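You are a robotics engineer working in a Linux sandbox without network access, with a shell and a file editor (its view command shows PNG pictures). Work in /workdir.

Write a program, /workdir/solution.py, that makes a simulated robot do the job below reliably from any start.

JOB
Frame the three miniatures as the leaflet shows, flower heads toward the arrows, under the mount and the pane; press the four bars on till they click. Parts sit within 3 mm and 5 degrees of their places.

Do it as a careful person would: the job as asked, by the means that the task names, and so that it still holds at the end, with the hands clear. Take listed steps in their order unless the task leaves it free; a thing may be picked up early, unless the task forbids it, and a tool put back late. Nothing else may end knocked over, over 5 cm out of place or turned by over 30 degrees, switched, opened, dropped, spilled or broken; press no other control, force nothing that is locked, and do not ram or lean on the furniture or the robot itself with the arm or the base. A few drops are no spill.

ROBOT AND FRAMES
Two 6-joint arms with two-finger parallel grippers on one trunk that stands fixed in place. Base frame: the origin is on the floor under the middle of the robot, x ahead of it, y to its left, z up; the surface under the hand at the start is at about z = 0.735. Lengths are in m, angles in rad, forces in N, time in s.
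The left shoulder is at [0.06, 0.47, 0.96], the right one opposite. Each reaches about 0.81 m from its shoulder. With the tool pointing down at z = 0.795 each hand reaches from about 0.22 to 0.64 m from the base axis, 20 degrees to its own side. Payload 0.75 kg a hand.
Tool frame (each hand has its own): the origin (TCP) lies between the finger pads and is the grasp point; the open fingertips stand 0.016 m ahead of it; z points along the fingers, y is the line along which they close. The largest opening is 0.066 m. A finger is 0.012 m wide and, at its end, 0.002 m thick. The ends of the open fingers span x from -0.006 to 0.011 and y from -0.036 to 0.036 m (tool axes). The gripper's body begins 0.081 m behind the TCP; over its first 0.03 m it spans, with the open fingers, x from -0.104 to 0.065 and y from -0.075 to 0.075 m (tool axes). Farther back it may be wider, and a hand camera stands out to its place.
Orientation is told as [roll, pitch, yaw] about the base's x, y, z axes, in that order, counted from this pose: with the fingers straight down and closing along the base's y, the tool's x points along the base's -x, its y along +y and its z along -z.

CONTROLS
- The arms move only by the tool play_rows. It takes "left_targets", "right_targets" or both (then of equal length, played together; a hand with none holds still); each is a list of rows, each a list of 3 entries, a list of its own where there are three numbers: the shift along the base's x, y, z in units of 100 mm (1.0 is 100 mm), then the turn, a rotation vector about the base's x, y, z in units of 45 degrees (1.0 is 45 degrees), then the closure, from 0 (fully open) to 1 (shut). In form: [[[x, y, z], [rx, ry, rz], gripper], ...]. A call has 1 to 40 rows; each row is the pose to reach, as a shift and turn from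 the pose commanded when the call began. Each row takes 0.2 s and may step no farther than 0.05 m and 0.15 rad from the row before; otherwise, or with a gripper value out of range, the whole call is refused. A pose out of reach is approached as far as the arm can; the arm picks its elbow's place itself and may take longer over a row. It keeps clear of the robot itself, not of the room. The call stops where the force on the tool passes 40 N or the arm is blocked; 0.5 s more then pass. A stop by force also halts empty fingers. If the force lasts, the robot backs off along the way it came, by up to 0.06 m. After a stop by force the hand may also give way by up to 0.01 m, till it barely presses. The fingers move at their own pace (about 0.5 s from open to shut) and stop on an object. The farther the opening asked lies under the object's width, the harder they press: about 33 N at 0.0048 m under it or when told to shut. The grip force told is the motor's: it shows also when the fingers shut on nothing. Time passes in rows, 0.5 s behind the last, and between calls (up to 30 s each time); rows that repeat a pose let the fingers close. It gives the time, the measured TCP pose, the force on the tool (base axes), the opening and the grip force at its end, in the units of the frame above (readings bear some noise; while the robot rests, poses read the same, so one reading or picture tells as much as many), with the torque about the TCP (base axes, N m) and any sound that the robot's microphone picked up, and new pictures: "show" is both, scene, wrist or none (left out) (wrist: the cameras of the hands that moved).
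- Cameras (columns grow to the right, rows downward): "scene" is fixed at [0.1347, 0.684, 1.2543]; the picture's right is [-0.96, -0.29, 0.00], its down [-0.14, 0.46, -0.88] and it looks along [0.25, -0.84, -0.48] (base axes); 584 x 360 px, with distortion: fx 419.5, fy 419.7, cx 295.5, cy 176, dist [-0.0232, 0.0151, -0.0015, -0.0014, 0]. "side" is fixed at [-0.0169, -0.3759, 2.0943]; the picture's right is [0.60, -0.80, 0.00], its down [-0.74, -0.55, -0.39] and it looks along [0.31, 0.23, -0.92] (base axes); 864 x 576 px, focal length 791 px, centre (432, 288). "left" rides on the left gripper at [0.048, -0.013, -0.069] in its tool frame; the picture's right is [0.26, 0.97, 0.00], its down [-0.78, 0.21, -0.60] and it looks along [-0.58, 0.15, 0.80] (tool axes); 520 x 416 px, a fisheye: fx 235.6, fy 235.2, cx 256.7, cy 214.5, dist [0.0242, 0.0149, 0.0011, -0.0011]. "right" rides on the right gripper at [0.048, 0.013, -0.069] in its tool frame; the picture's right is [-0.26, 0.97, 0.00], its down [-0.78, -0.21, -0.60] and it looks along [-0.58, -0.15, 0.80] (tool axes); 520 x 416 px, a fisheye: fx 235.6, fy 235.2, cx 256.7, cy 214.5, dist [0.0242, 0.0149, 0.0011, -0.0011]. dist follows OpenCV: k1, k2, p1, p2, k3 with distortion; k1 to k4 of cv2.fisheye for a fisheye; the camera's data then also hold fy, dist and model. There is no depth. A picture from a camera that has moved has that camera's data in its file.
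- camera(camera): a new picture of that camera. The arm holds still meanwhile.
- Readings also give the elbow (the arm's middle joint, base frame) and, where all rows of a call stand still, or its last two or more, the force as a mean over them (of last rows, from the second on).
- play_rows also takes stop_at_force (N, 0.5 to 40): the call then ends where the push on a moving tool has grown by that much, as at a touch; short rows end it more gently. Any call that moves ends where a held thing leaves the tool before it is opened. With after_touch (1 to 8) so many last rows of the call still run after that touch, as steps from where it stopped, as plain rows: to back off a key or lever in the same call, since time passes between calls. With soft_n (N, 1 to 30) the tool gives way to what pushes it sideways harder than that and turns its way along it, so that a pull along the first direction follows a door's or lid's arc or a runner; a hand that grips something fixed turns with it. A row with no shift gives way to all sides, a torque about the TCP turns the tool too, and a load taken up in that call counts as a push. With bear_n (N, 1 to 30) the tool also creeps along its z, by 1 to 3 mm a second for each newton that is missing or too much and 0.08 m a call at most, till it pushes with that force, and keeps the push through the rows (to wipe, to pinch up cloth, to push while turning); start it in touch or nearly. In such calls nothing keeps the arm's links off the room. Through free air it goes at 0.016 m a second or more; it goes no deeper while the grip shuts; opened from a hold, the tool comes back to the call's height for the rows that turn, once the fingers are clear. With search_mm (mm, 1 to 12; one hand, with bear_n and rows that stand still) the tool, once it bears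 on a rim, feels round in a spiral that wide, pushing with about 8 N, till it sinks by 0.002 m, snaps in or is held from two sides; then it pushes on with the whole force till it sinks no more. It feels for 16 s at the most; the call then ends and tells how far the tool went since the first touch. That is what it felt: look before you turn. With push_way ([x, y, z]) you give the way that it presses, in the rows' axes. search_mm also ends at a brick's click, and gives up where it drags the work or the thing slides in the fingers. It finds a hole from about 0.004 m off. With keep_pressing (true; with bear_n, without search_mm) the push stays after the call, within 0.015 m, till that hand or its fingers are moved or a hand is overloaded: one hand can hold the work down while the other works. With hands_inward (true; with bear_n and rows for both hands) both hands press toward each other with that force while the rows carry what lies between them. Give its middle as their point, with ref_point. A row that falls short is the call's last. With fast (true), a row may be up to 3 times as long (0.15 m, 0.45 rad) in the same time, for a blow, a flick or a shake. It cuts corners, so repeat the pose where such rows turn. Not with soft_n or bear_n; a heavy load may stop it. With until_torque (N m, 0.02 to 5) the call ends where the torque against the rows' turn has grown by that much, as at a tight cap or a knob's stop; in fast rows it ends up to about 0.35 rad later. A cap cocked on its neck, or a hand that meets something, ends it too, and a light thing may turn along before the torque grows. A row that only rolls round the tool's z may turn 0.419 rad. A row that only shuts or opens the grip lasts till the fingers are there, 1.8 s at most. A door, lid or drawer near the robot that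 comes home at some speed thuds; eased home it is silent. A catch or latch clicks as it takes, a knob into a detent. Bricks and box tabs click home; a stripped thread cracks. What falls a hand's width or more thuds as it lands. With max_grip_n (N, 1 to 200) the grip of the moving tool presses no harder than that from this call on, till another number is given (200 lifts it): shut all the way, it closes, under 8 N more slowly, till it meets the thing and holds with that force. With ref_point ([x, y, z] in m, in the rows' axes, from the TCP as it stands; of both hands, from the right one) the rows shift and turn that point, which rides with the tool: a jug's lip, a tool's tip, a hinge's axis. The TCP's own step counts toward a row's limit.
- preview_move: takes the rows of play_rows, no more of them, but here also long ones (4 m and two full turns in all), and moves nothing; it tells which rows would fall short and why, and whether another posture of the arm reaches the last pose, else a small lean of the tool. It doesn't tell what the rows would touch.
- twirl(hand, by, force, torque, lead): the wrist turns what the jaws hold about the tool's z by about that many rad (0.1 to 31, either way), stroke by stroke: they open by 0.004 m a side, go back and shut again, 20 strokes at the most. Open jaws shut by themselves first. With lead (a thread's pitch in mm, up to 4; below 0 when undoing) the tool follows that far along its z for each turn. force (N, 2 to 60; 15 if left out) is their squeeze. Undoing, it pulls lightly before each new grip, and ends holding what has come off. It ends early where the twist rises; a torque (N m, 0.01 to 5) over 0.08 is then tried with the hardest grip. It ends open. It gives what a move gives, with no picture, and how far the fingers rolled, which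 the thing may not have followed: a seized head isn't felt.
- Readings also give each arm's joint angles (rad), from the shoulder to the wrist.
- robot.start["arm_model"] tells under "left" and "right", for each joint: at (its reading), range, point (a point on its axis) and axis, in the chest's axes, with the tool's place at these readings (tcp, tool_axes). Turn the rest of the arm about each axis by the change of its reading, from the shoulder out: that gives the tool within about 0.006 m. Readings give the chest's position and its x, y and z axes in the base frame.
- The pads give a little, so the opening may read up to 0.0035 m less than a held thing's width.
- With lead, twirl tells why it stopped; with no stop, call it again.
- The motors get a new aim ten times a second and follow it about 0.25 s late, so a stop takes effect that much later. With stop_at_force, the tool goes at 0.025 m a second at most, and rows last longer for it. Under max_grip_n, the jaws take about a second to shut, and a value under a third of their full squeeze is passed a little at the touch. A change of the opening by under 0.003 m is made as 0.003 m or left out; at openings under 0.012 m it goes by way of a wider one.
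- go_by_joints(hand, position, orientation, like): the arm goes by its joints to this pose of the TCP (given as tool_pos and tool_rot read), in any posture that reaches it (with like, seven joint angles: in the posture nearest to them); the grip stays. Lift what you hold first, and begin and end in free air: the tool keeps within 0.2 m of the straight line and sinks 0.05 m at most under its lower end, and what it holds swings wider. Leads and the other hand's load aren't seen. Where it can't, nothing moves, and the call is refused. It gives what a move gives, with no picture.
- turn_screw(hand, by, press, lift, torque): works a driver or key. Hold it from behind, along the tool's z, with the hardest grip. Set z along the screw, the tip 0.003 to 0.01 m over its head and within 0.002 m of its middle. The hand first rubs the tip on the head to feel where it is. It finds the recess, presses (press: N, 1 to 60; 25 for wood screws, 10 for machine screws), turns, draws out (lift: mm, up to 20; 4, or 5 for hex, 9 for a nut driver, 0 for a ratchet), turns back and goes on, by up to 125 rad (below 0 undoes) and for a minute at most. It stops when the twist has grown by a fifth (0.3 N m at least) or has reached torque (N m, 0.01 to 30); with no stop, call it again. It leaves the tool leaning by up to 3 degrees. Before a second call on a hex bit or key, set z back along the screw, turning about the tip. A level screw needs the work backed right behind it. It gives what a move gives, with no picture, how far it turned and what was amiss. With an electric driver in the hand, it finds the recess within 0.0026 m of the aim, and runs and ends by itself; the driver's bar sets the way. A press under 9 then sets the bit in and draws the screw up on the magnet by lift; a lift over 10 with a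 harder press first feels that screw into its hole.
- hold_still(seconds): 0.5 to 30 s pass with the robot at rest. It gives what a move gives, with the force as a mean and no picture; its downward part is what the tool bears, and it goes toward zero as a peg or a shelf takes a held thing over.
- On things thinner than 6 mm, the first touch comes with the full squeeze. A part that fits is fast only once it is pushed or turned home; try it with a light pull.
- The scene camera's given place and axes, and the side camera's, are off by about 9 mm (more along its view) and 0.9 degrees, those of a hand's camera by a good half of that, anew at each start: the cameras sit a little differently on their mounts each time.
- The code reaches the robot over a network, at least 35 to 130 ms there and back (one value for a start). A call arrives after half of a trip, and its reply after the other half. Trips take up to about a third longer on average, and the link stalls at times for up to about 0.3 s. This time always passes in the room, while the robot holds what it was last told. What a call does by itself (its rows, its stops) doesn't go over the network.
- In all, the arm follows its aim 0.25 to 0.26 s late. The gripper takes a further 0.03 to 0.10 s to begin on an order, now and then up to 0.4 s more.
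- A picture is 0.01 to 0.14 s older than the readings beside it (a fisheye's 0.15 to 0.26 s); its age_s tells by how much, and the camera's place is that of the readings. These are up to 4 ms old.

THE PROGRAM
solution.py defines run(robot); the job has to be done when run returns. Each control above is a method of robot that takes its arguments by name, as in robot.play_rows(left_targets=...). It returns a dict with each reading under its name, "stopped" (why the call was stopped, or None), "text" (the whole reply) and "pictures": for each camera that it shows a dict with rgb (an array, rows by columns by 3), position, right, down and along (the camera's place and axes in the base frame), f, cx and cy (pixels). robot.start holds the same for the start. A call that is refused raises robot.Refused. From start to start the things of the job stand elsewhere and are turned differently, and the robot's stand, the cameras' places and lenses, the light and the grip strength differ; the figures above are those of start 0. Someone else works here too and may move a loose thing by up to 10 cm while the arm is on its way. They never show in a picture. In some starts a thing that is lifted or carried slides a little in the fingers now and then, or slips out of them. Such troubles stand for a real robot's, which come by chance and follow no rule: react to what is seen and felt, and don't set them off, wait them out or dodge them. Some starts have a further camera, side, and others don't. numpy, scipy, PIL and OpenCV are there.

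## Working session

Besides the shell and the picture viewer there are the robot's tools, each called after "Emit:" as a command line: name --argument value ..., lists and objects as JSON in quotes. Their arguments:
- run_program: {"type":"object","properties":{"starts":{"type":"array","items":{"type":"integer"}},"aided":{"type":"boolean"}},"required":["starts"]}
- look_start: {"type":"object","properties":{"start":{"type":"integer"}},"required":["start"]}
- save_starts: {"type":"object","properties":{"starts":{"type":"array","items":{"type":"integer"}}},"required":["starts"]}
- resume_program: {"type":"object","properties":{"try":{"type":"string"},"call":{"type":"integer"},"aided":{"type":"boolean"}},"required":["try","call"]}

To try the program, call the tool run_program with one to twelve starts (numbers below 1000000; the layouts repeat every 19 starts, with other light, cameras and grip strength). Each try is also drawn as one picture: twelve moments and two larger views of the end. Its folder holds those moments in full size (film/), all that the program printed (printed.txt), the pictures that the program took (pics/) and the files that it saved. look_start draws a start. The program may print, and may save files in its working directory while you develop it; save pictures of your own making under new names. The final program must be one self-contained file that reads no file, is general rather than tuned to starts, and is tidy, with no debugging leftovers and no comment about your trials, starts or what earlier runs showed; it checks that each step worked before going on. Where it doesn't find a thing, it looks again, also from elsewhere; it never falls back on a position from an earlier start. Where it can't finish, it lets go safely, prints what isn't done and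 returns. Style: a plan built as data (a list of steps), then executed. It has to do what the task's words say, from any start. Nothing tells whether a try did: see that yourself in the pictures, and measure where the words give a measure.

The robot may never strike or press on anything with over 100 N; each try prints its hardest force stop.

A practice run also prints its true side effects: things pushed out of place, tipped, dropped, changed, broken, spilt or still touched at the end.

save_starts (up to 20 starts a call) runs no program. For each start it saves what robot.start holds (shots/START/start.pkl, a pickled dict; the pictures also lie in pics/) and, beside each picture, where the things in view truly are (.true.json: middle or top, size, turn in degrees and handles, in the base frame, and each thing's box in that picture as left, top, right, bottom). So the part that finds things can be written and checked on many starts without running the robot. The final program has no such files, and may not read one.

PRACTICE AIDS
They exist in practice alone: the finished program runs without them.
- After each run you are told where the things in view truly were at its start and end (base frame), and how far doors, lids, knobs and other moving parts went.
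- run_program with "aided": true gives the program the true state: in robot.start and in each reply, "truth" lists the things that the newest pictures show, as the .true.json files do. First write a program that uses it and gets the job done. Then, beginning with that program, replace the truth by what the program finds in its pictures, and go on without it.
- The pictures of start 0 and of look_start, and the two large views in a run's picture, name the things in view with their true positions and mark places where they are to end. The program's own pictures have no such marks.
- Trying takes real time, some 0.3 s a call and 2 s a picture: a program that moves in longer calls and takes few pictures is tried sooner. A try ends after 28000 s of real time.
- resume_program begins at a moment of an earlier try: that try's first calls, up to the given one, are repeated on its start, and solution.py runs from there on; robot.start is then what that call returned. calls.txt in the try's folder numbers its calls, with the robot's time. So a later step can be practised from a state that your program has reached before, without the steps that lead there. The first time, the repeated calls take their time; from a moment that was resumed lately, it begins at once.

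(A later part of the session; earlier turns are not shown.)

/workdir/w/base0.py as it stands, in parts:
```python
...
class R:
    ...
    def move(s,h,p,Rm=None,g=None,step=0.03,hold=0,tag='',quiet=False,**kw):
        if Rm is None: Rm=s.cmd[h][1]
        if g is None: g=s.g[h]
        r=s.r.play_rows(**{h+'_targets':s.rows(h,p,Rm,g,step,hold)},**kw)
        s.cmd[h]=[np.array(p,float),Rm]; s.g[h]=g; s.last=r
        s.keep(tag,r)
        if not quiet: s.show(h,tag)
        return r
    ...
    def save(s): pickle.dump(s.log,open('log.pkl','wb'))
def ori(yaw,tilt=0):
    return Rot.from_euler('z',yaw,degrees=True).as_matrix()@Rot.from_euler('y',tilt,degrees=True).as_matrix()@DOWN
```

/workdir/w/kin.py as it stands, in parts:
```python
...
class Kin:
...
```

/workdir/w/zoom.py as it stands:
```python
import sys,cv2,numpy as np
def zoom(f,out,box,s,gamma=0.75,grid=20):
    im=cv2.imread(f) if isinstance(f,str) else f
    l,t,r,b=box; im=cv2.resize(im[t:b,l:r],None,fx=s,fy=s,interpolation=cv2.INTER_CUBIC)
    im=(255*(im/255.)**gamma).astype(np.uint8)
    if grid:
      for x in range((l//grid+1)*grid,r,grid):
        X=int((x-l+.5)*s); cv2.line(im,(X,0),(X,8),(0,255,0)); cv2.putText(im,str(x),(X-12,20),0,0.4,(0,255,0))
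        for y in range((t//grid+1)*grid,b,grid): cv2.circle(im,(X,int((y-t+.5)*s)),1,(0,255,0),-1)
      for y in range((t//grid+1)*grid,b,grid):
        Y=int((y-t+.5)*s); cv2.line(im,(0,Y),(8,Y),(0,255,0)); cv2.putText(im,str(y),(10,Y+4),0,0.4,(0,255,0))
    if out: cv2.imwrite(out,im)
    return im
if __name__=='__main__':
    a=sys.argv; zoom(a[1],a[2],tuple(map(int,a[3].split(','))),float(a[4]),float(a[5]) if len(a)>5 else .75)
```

View /workdir/w/a.png

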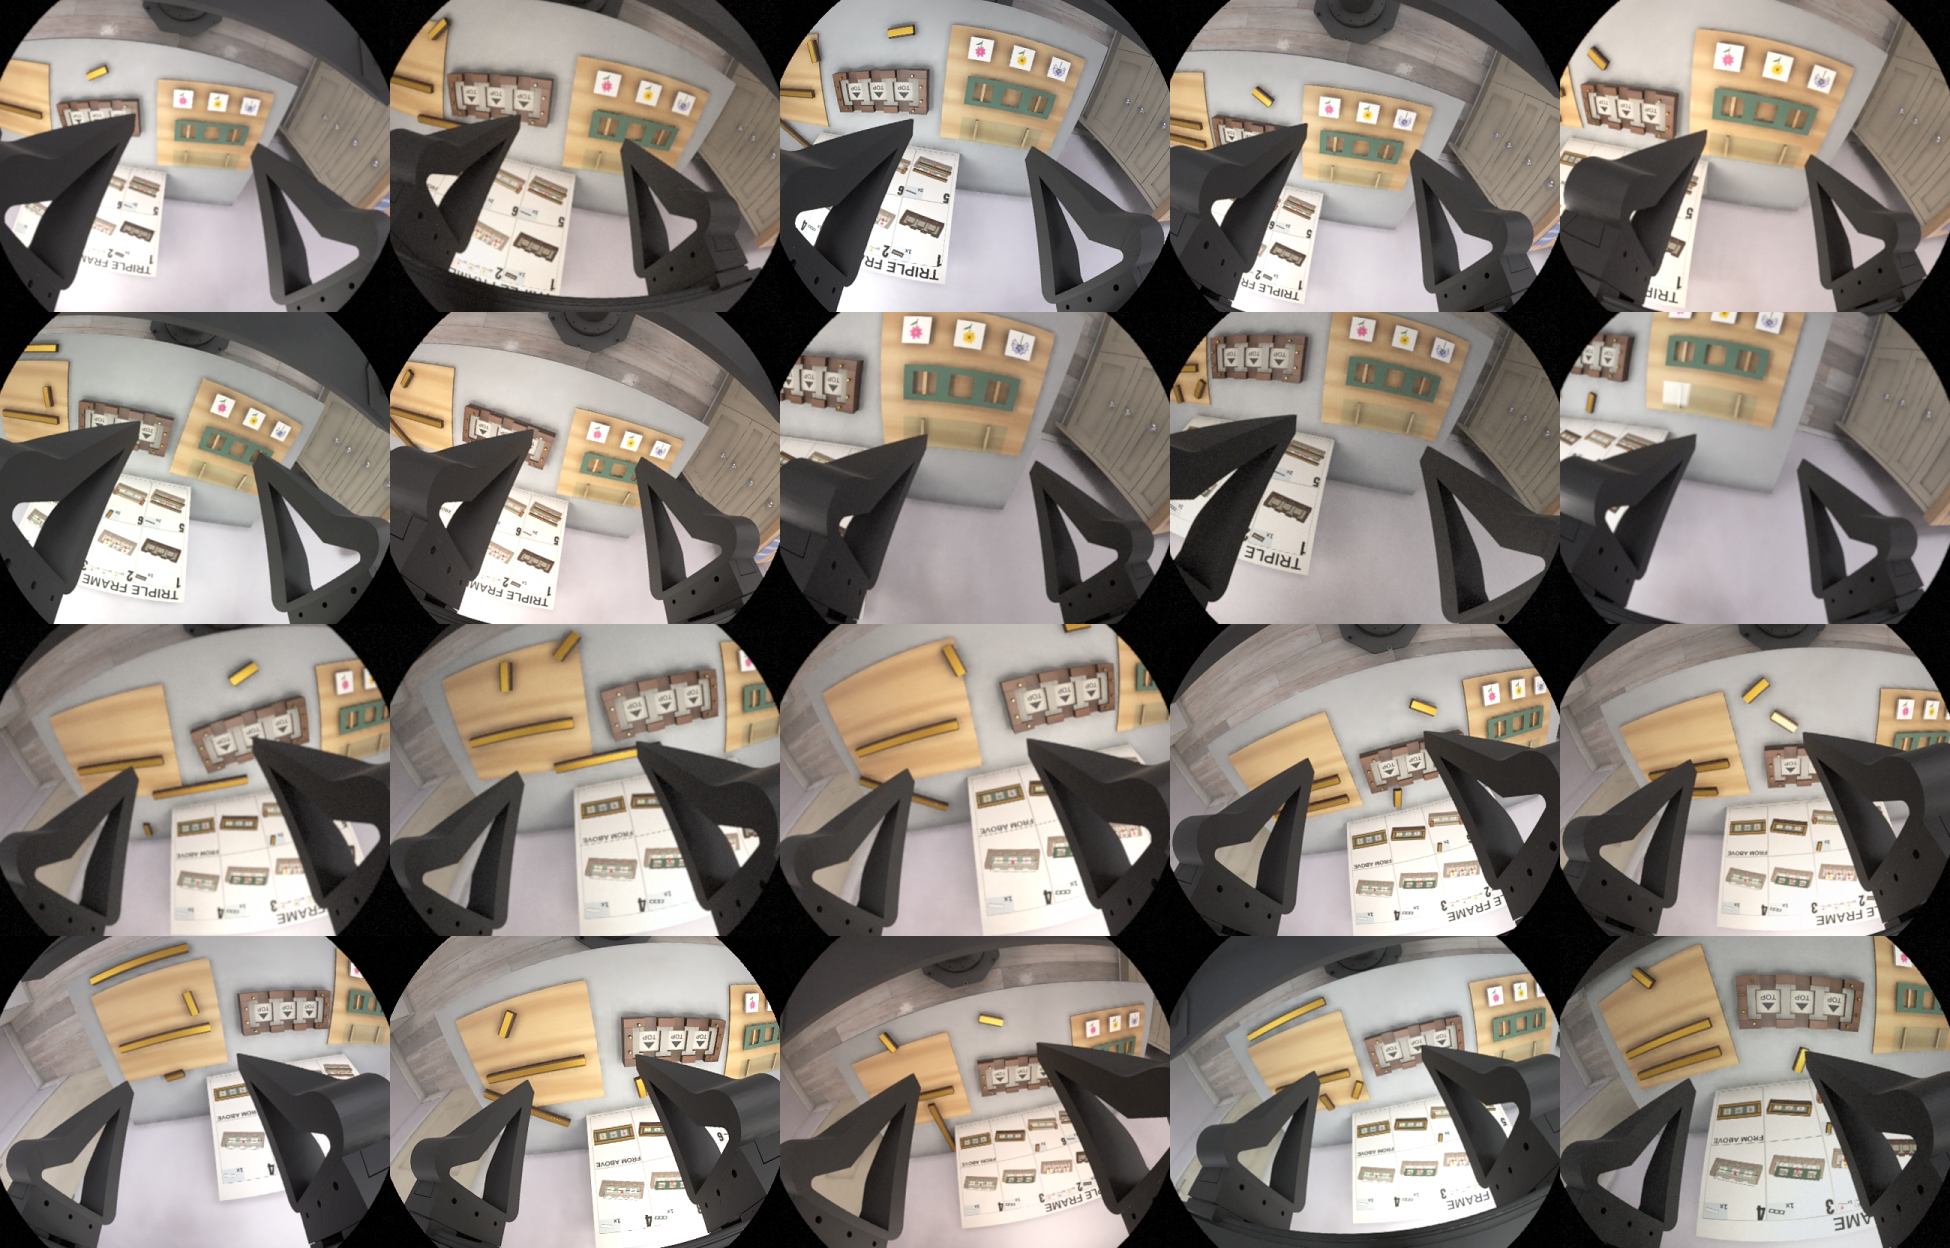

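```bash
cd /workdir
cat w/base0.py w/kin.py - > solution.py <<'EOF'
def run(robot):
    a=R(robot); rng=np.random.default_rng(1)
    tr={t['name']:np.array(t['centre']) for t in robot.start['truth']}
    F=tr['triple picture frame']; B=tr['board for pictures']; G=tr['board for frame bars']
    try:
        for h,sg,others in (('left',1,B),('right',-1,G)):
            k=Kin(robot.start,h); o='right' if h=='left' else 'left'
            a.move(o,[0.3,-sg*0.4,1.0],ori(0),quiet=True)
            a.move(h,[0.33,sg*0.2,0.95],ori(0),quiet=True,hold=2,show='wrist',tag=h)
            yaws=np.r_[np.linspace(-100,100,14),np.linspace(100,-100,14)]
            for n,yaw in enumerate(yaws):
                c=F if n<14 else others
                for tries in range(50):
                    p=np.array([c[0]+rng.uniform(-.1,0.0),c[1]+rng.uniform(-.06,.06)+(sg*.05 if n<14 else 0),rng.uniform(.815,.9)])
                    Rm=ori(yaw,rng.uniform(-25,25))
                    w=p-0.2*Rm[:,2]
                    if np.hypot(w[0]-.06,w[1]-sg*.47)<.585 and p[0]>0.3: break
                a.move(h,p,Rm,g=[0,0,0.35,0.68][n%4],quiet=True,hold=3,show='wrist',tag=h)
            a.move(h,[0.33,sg*0.2,0.95],ori(0),g=0,quiet=True,hold=2,show='wrist',tag=h)
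    finally: a.save()
EOF
```

```text
(no output)
```

Emit:
run_program --starts '[1,15,8]' --aided true

```text
start 1: the program ran to its end; ended at 128 s after 62 calls; force stops 0; side effects: none; picture: runs/004_start1/film.png
truly, at the start (base frame, m): triple picture frame middle [0.404, -0.03, 0.751], turned -85.0 degrees; pink cosmos miniature middle [0.327, 0.173, 0.749], turned -83.0 degrees; purple agapanthus miniature middle [0.308, 0.331, 0.749], turned -83.0 degrees; yellow daisy miniature middle [0.318, 0.252, 0.749], turned -83.0 degrees; green window mount middle [0.402, 0.262, 0.75], turned -83.0 degrees; clear pane middle [0.491, 0.272, 0.75], turned -83.0 degrees; long frame bar middle [0.496, -0.154, 0.746], turned 89.0 degrees; long frame bar middle [0.4, -0.317, 0.747], turned -96.0 degrees; short frame bar middle [0.293, -0.298, 0.747], turned 72.0 degrees; short frame bar middle [0.277, -0.182, 0.747], turned -142.0 degrees; board for frame bars middle [0.375, -0.314, 0.738], turned -96.0 degrees; board for pictures middle [0.402, 0.262, 0.742], turned -83.0 degrees; leaflet middle [0.622, -0.035, 0.882], turned -90.0 degrees
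truly, at the end (base frame, m): triple picture frame middle [0.404, -0.03, 0.751], turned -85.0 degrees; pink cosmos miniature middle [0.327, 0.173, 0.749], turned -83.0 degrees; purple agapanthus miniature middle [0.308, 0.331, 0.749], turned -83.0 degrees; yellow daisy miniature middle [0.318, 0.252, 0.749], turned -83.0 degrees; green window mount middle [0.402, 0.262, 0.75], turned -83.0 degrees; clear pane middle [0.491, 0.272, 0.75], turned -83.0 degrees; long frame bar middle [0.496, -0.154, 0.746], turned 89.0 degrees; long frame bar middle [0.4, -0.317, 0.747], turned -96.0 degrees; short frame bar middle [0.293, -0.298, 0.747], turned 72.0 degrees; short frame bar middle [0.277, -0.182, 0.747], turned -142.0 degrees; board for frame bars middle [0.375, -0.314, 0.738], turned -96.0 degrees; board for pictures middle [0.402, 0.262, 0.742], turned -83.0 degrees; leaflet middle [0.622, -0.035, 0.882], turned -90.0 degrees

start 15: the program ran to its end; ended at 132 s after 62 calls; force stops 0; side effects: none; picture: runs/004_start15/film.png
truly, at the start (base frame, m): triple picture frame middle [0.405, 0.017, 0.751], turned -76.0 degrees; pink cosmos miniature middle [0.283, 0.234, 0.749], turned -93.0 degrees; purple agapanthus miniature middle [0.291, 0.394, 0.749], turned -93.0 degrees; yellow daisy miniature middle [0.287, 0.314, 0.749], turned -93.0 degrees; green window mount middle [0.372, 0.31, 0.75], turned -93.0 degrees; clear pane middle [0.462, 0.305, 0.75], turned -93.0 degrees; long frame bar middle [0.253, -0.257, 0.745], turned -74.0 degrees; long frame bar middle [0.425, -0.264, 0.747], turned -90.0 degrees; short frame bar middle [0.235, 0.038, 0.741], turned -165.0 degrees; short frame bar middle [0.502, -0.359, 0.747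], turned -95.0 degrees; board for pictures middle [0.372, 0.31, 0.742], turned -93.0 degrees; leaflet middle [0.609, -0.008, 0.882], turned -90.0 degrees; board for frame bars middle [0.4, -0.264, 0.738], turned -90.0 degrees
truly, at the end (base frame, m): triple picture frame middle [0.405, 0.017, 0.751], turned -76.0 degrees; pink cosmos miniature middle [0.283, 0.234, 0.749], turned -93.0 degrees; purple agapanthus miniature middle [0.291, 0.394, 0.749], turned -93.0 degrees; yellow daisy miniature middle [0.287, 0.314, 0.749], turned -93.0 degrees; green window mount middle [0.372, 0.31, 0.75], turned -93.0 degrees; clear pane middle [0.462, 0.305, 0.75], turned -93.0 degrees; long frame bar middle [0.253, -0.257, 0.745], turned -74.0 degrees; long frame bar middle [0.425, -0.264, 0.747], turned -90.0 degrees; short frame bar middle [0.235, 0.038, 0.741], turned -165.0 degrees; short frame bar middle [0.502, -0.359, 0.747], turned -95.0 degrees; board for frame bars middle [0.4, -0.264, 0.738], turned -90.0 degrees; board for pictures middle [0.372, 0.31, 0.742], turned -93.0 degrees; leaflet middle [0.609, -0.008, 0.882], turned -90.0 degrees

start 8: the program ran to its end; ended at 130 s after 62 calls; force stops 0; side effects: none; picture: runs/004_start8/film.png
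truly, at the start (base frame, m): triple picture frame middle [0.395, 0.066, 0.751], turned -88.0 degrees; pink cosmos miniature middle [0.308, 0.275, 0.749], turned -85.0 degrees; purple agapanthus miniature middle [0.293, 0.435, 0.749], turned -85.0 degrees; yellow daisy miniature middle [0.301, 0.355, 0.749], turned -85.0 degrees; green window mount middle [0.385, 0.363, 0.75], turned -85.0 degrees; clear pane middle [0.475, 0.371, 0.75], turned -85.0 degrees; long frame bar middle [0.248, -0.218, 0.741], turned 92.0 degrees; long frame bar middle [0.425, -0.22, 0.747], turned -90.0 degrees; short frame bar middle [0.48, -0.104, 0.747], turned -123.0 degrees; short frame bar middle [0.498, -0.198, 0.747], turned 100.0 degrees; board for pictures middle [0.385, 0.363, 0.742], turned -85.0 degrees; leaflet middle [0.622, 0.065, 0.882], turned -90.0 degrees; board for frame bars middle [0.4, -0.22, 0.738], turned -90.0 degrees
truly, at the end (base frame, m): triple picture frame middle [0.395, 0.066, 0.751], turned -88.0 degrees; pink cosmos miniature middle [0.308, 0.275, 0.749], turned -85.0 degrees; purple agapanthus miniature middle [0.293, 0.435, 0.749], turned -85.0 degrees; yellow daisy miniature middle [0.301, 0.355, 0.749], turned -85.0 degrees; green window mount middle [0.385, 0.363, 0.75], turned -85.0 degrees; clear pane middle [0.475, 0.371, 0.75], turned -85.0 degrees; long frame bar middle [0.248, -0.218, 0.741], turned 92.0 degrees; long frame bar middle [0.425, -0.22, 0.747], turned -90.0 degrees; short frame bar middle [0.48, -0.104, 0.747], turned -123.0 degrees; short frame bar middle [0.498, -0.198, 0.747], turned 100.0 degrees; board for frame bars middle [0.4, -0.22, 0.738], turned -90.0 degrees; board for pictures middle [0.385, 0.363, 0.742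], turned -85.0 degrees; leaflet middle [0.622, 0.065, 0.882], turned -90.0 degrees
```

```bash
cd /workdir; python3 w/zoom.py runs/002_start5/pics/006_left.png w/a.png 60,0,480,290 3.6 0.9;  python3 w/zoom.py runs/002_start5/pics/092_right.png w/b.png 80,0,480,300 3.6 0.7
```

```text
(no output)
```

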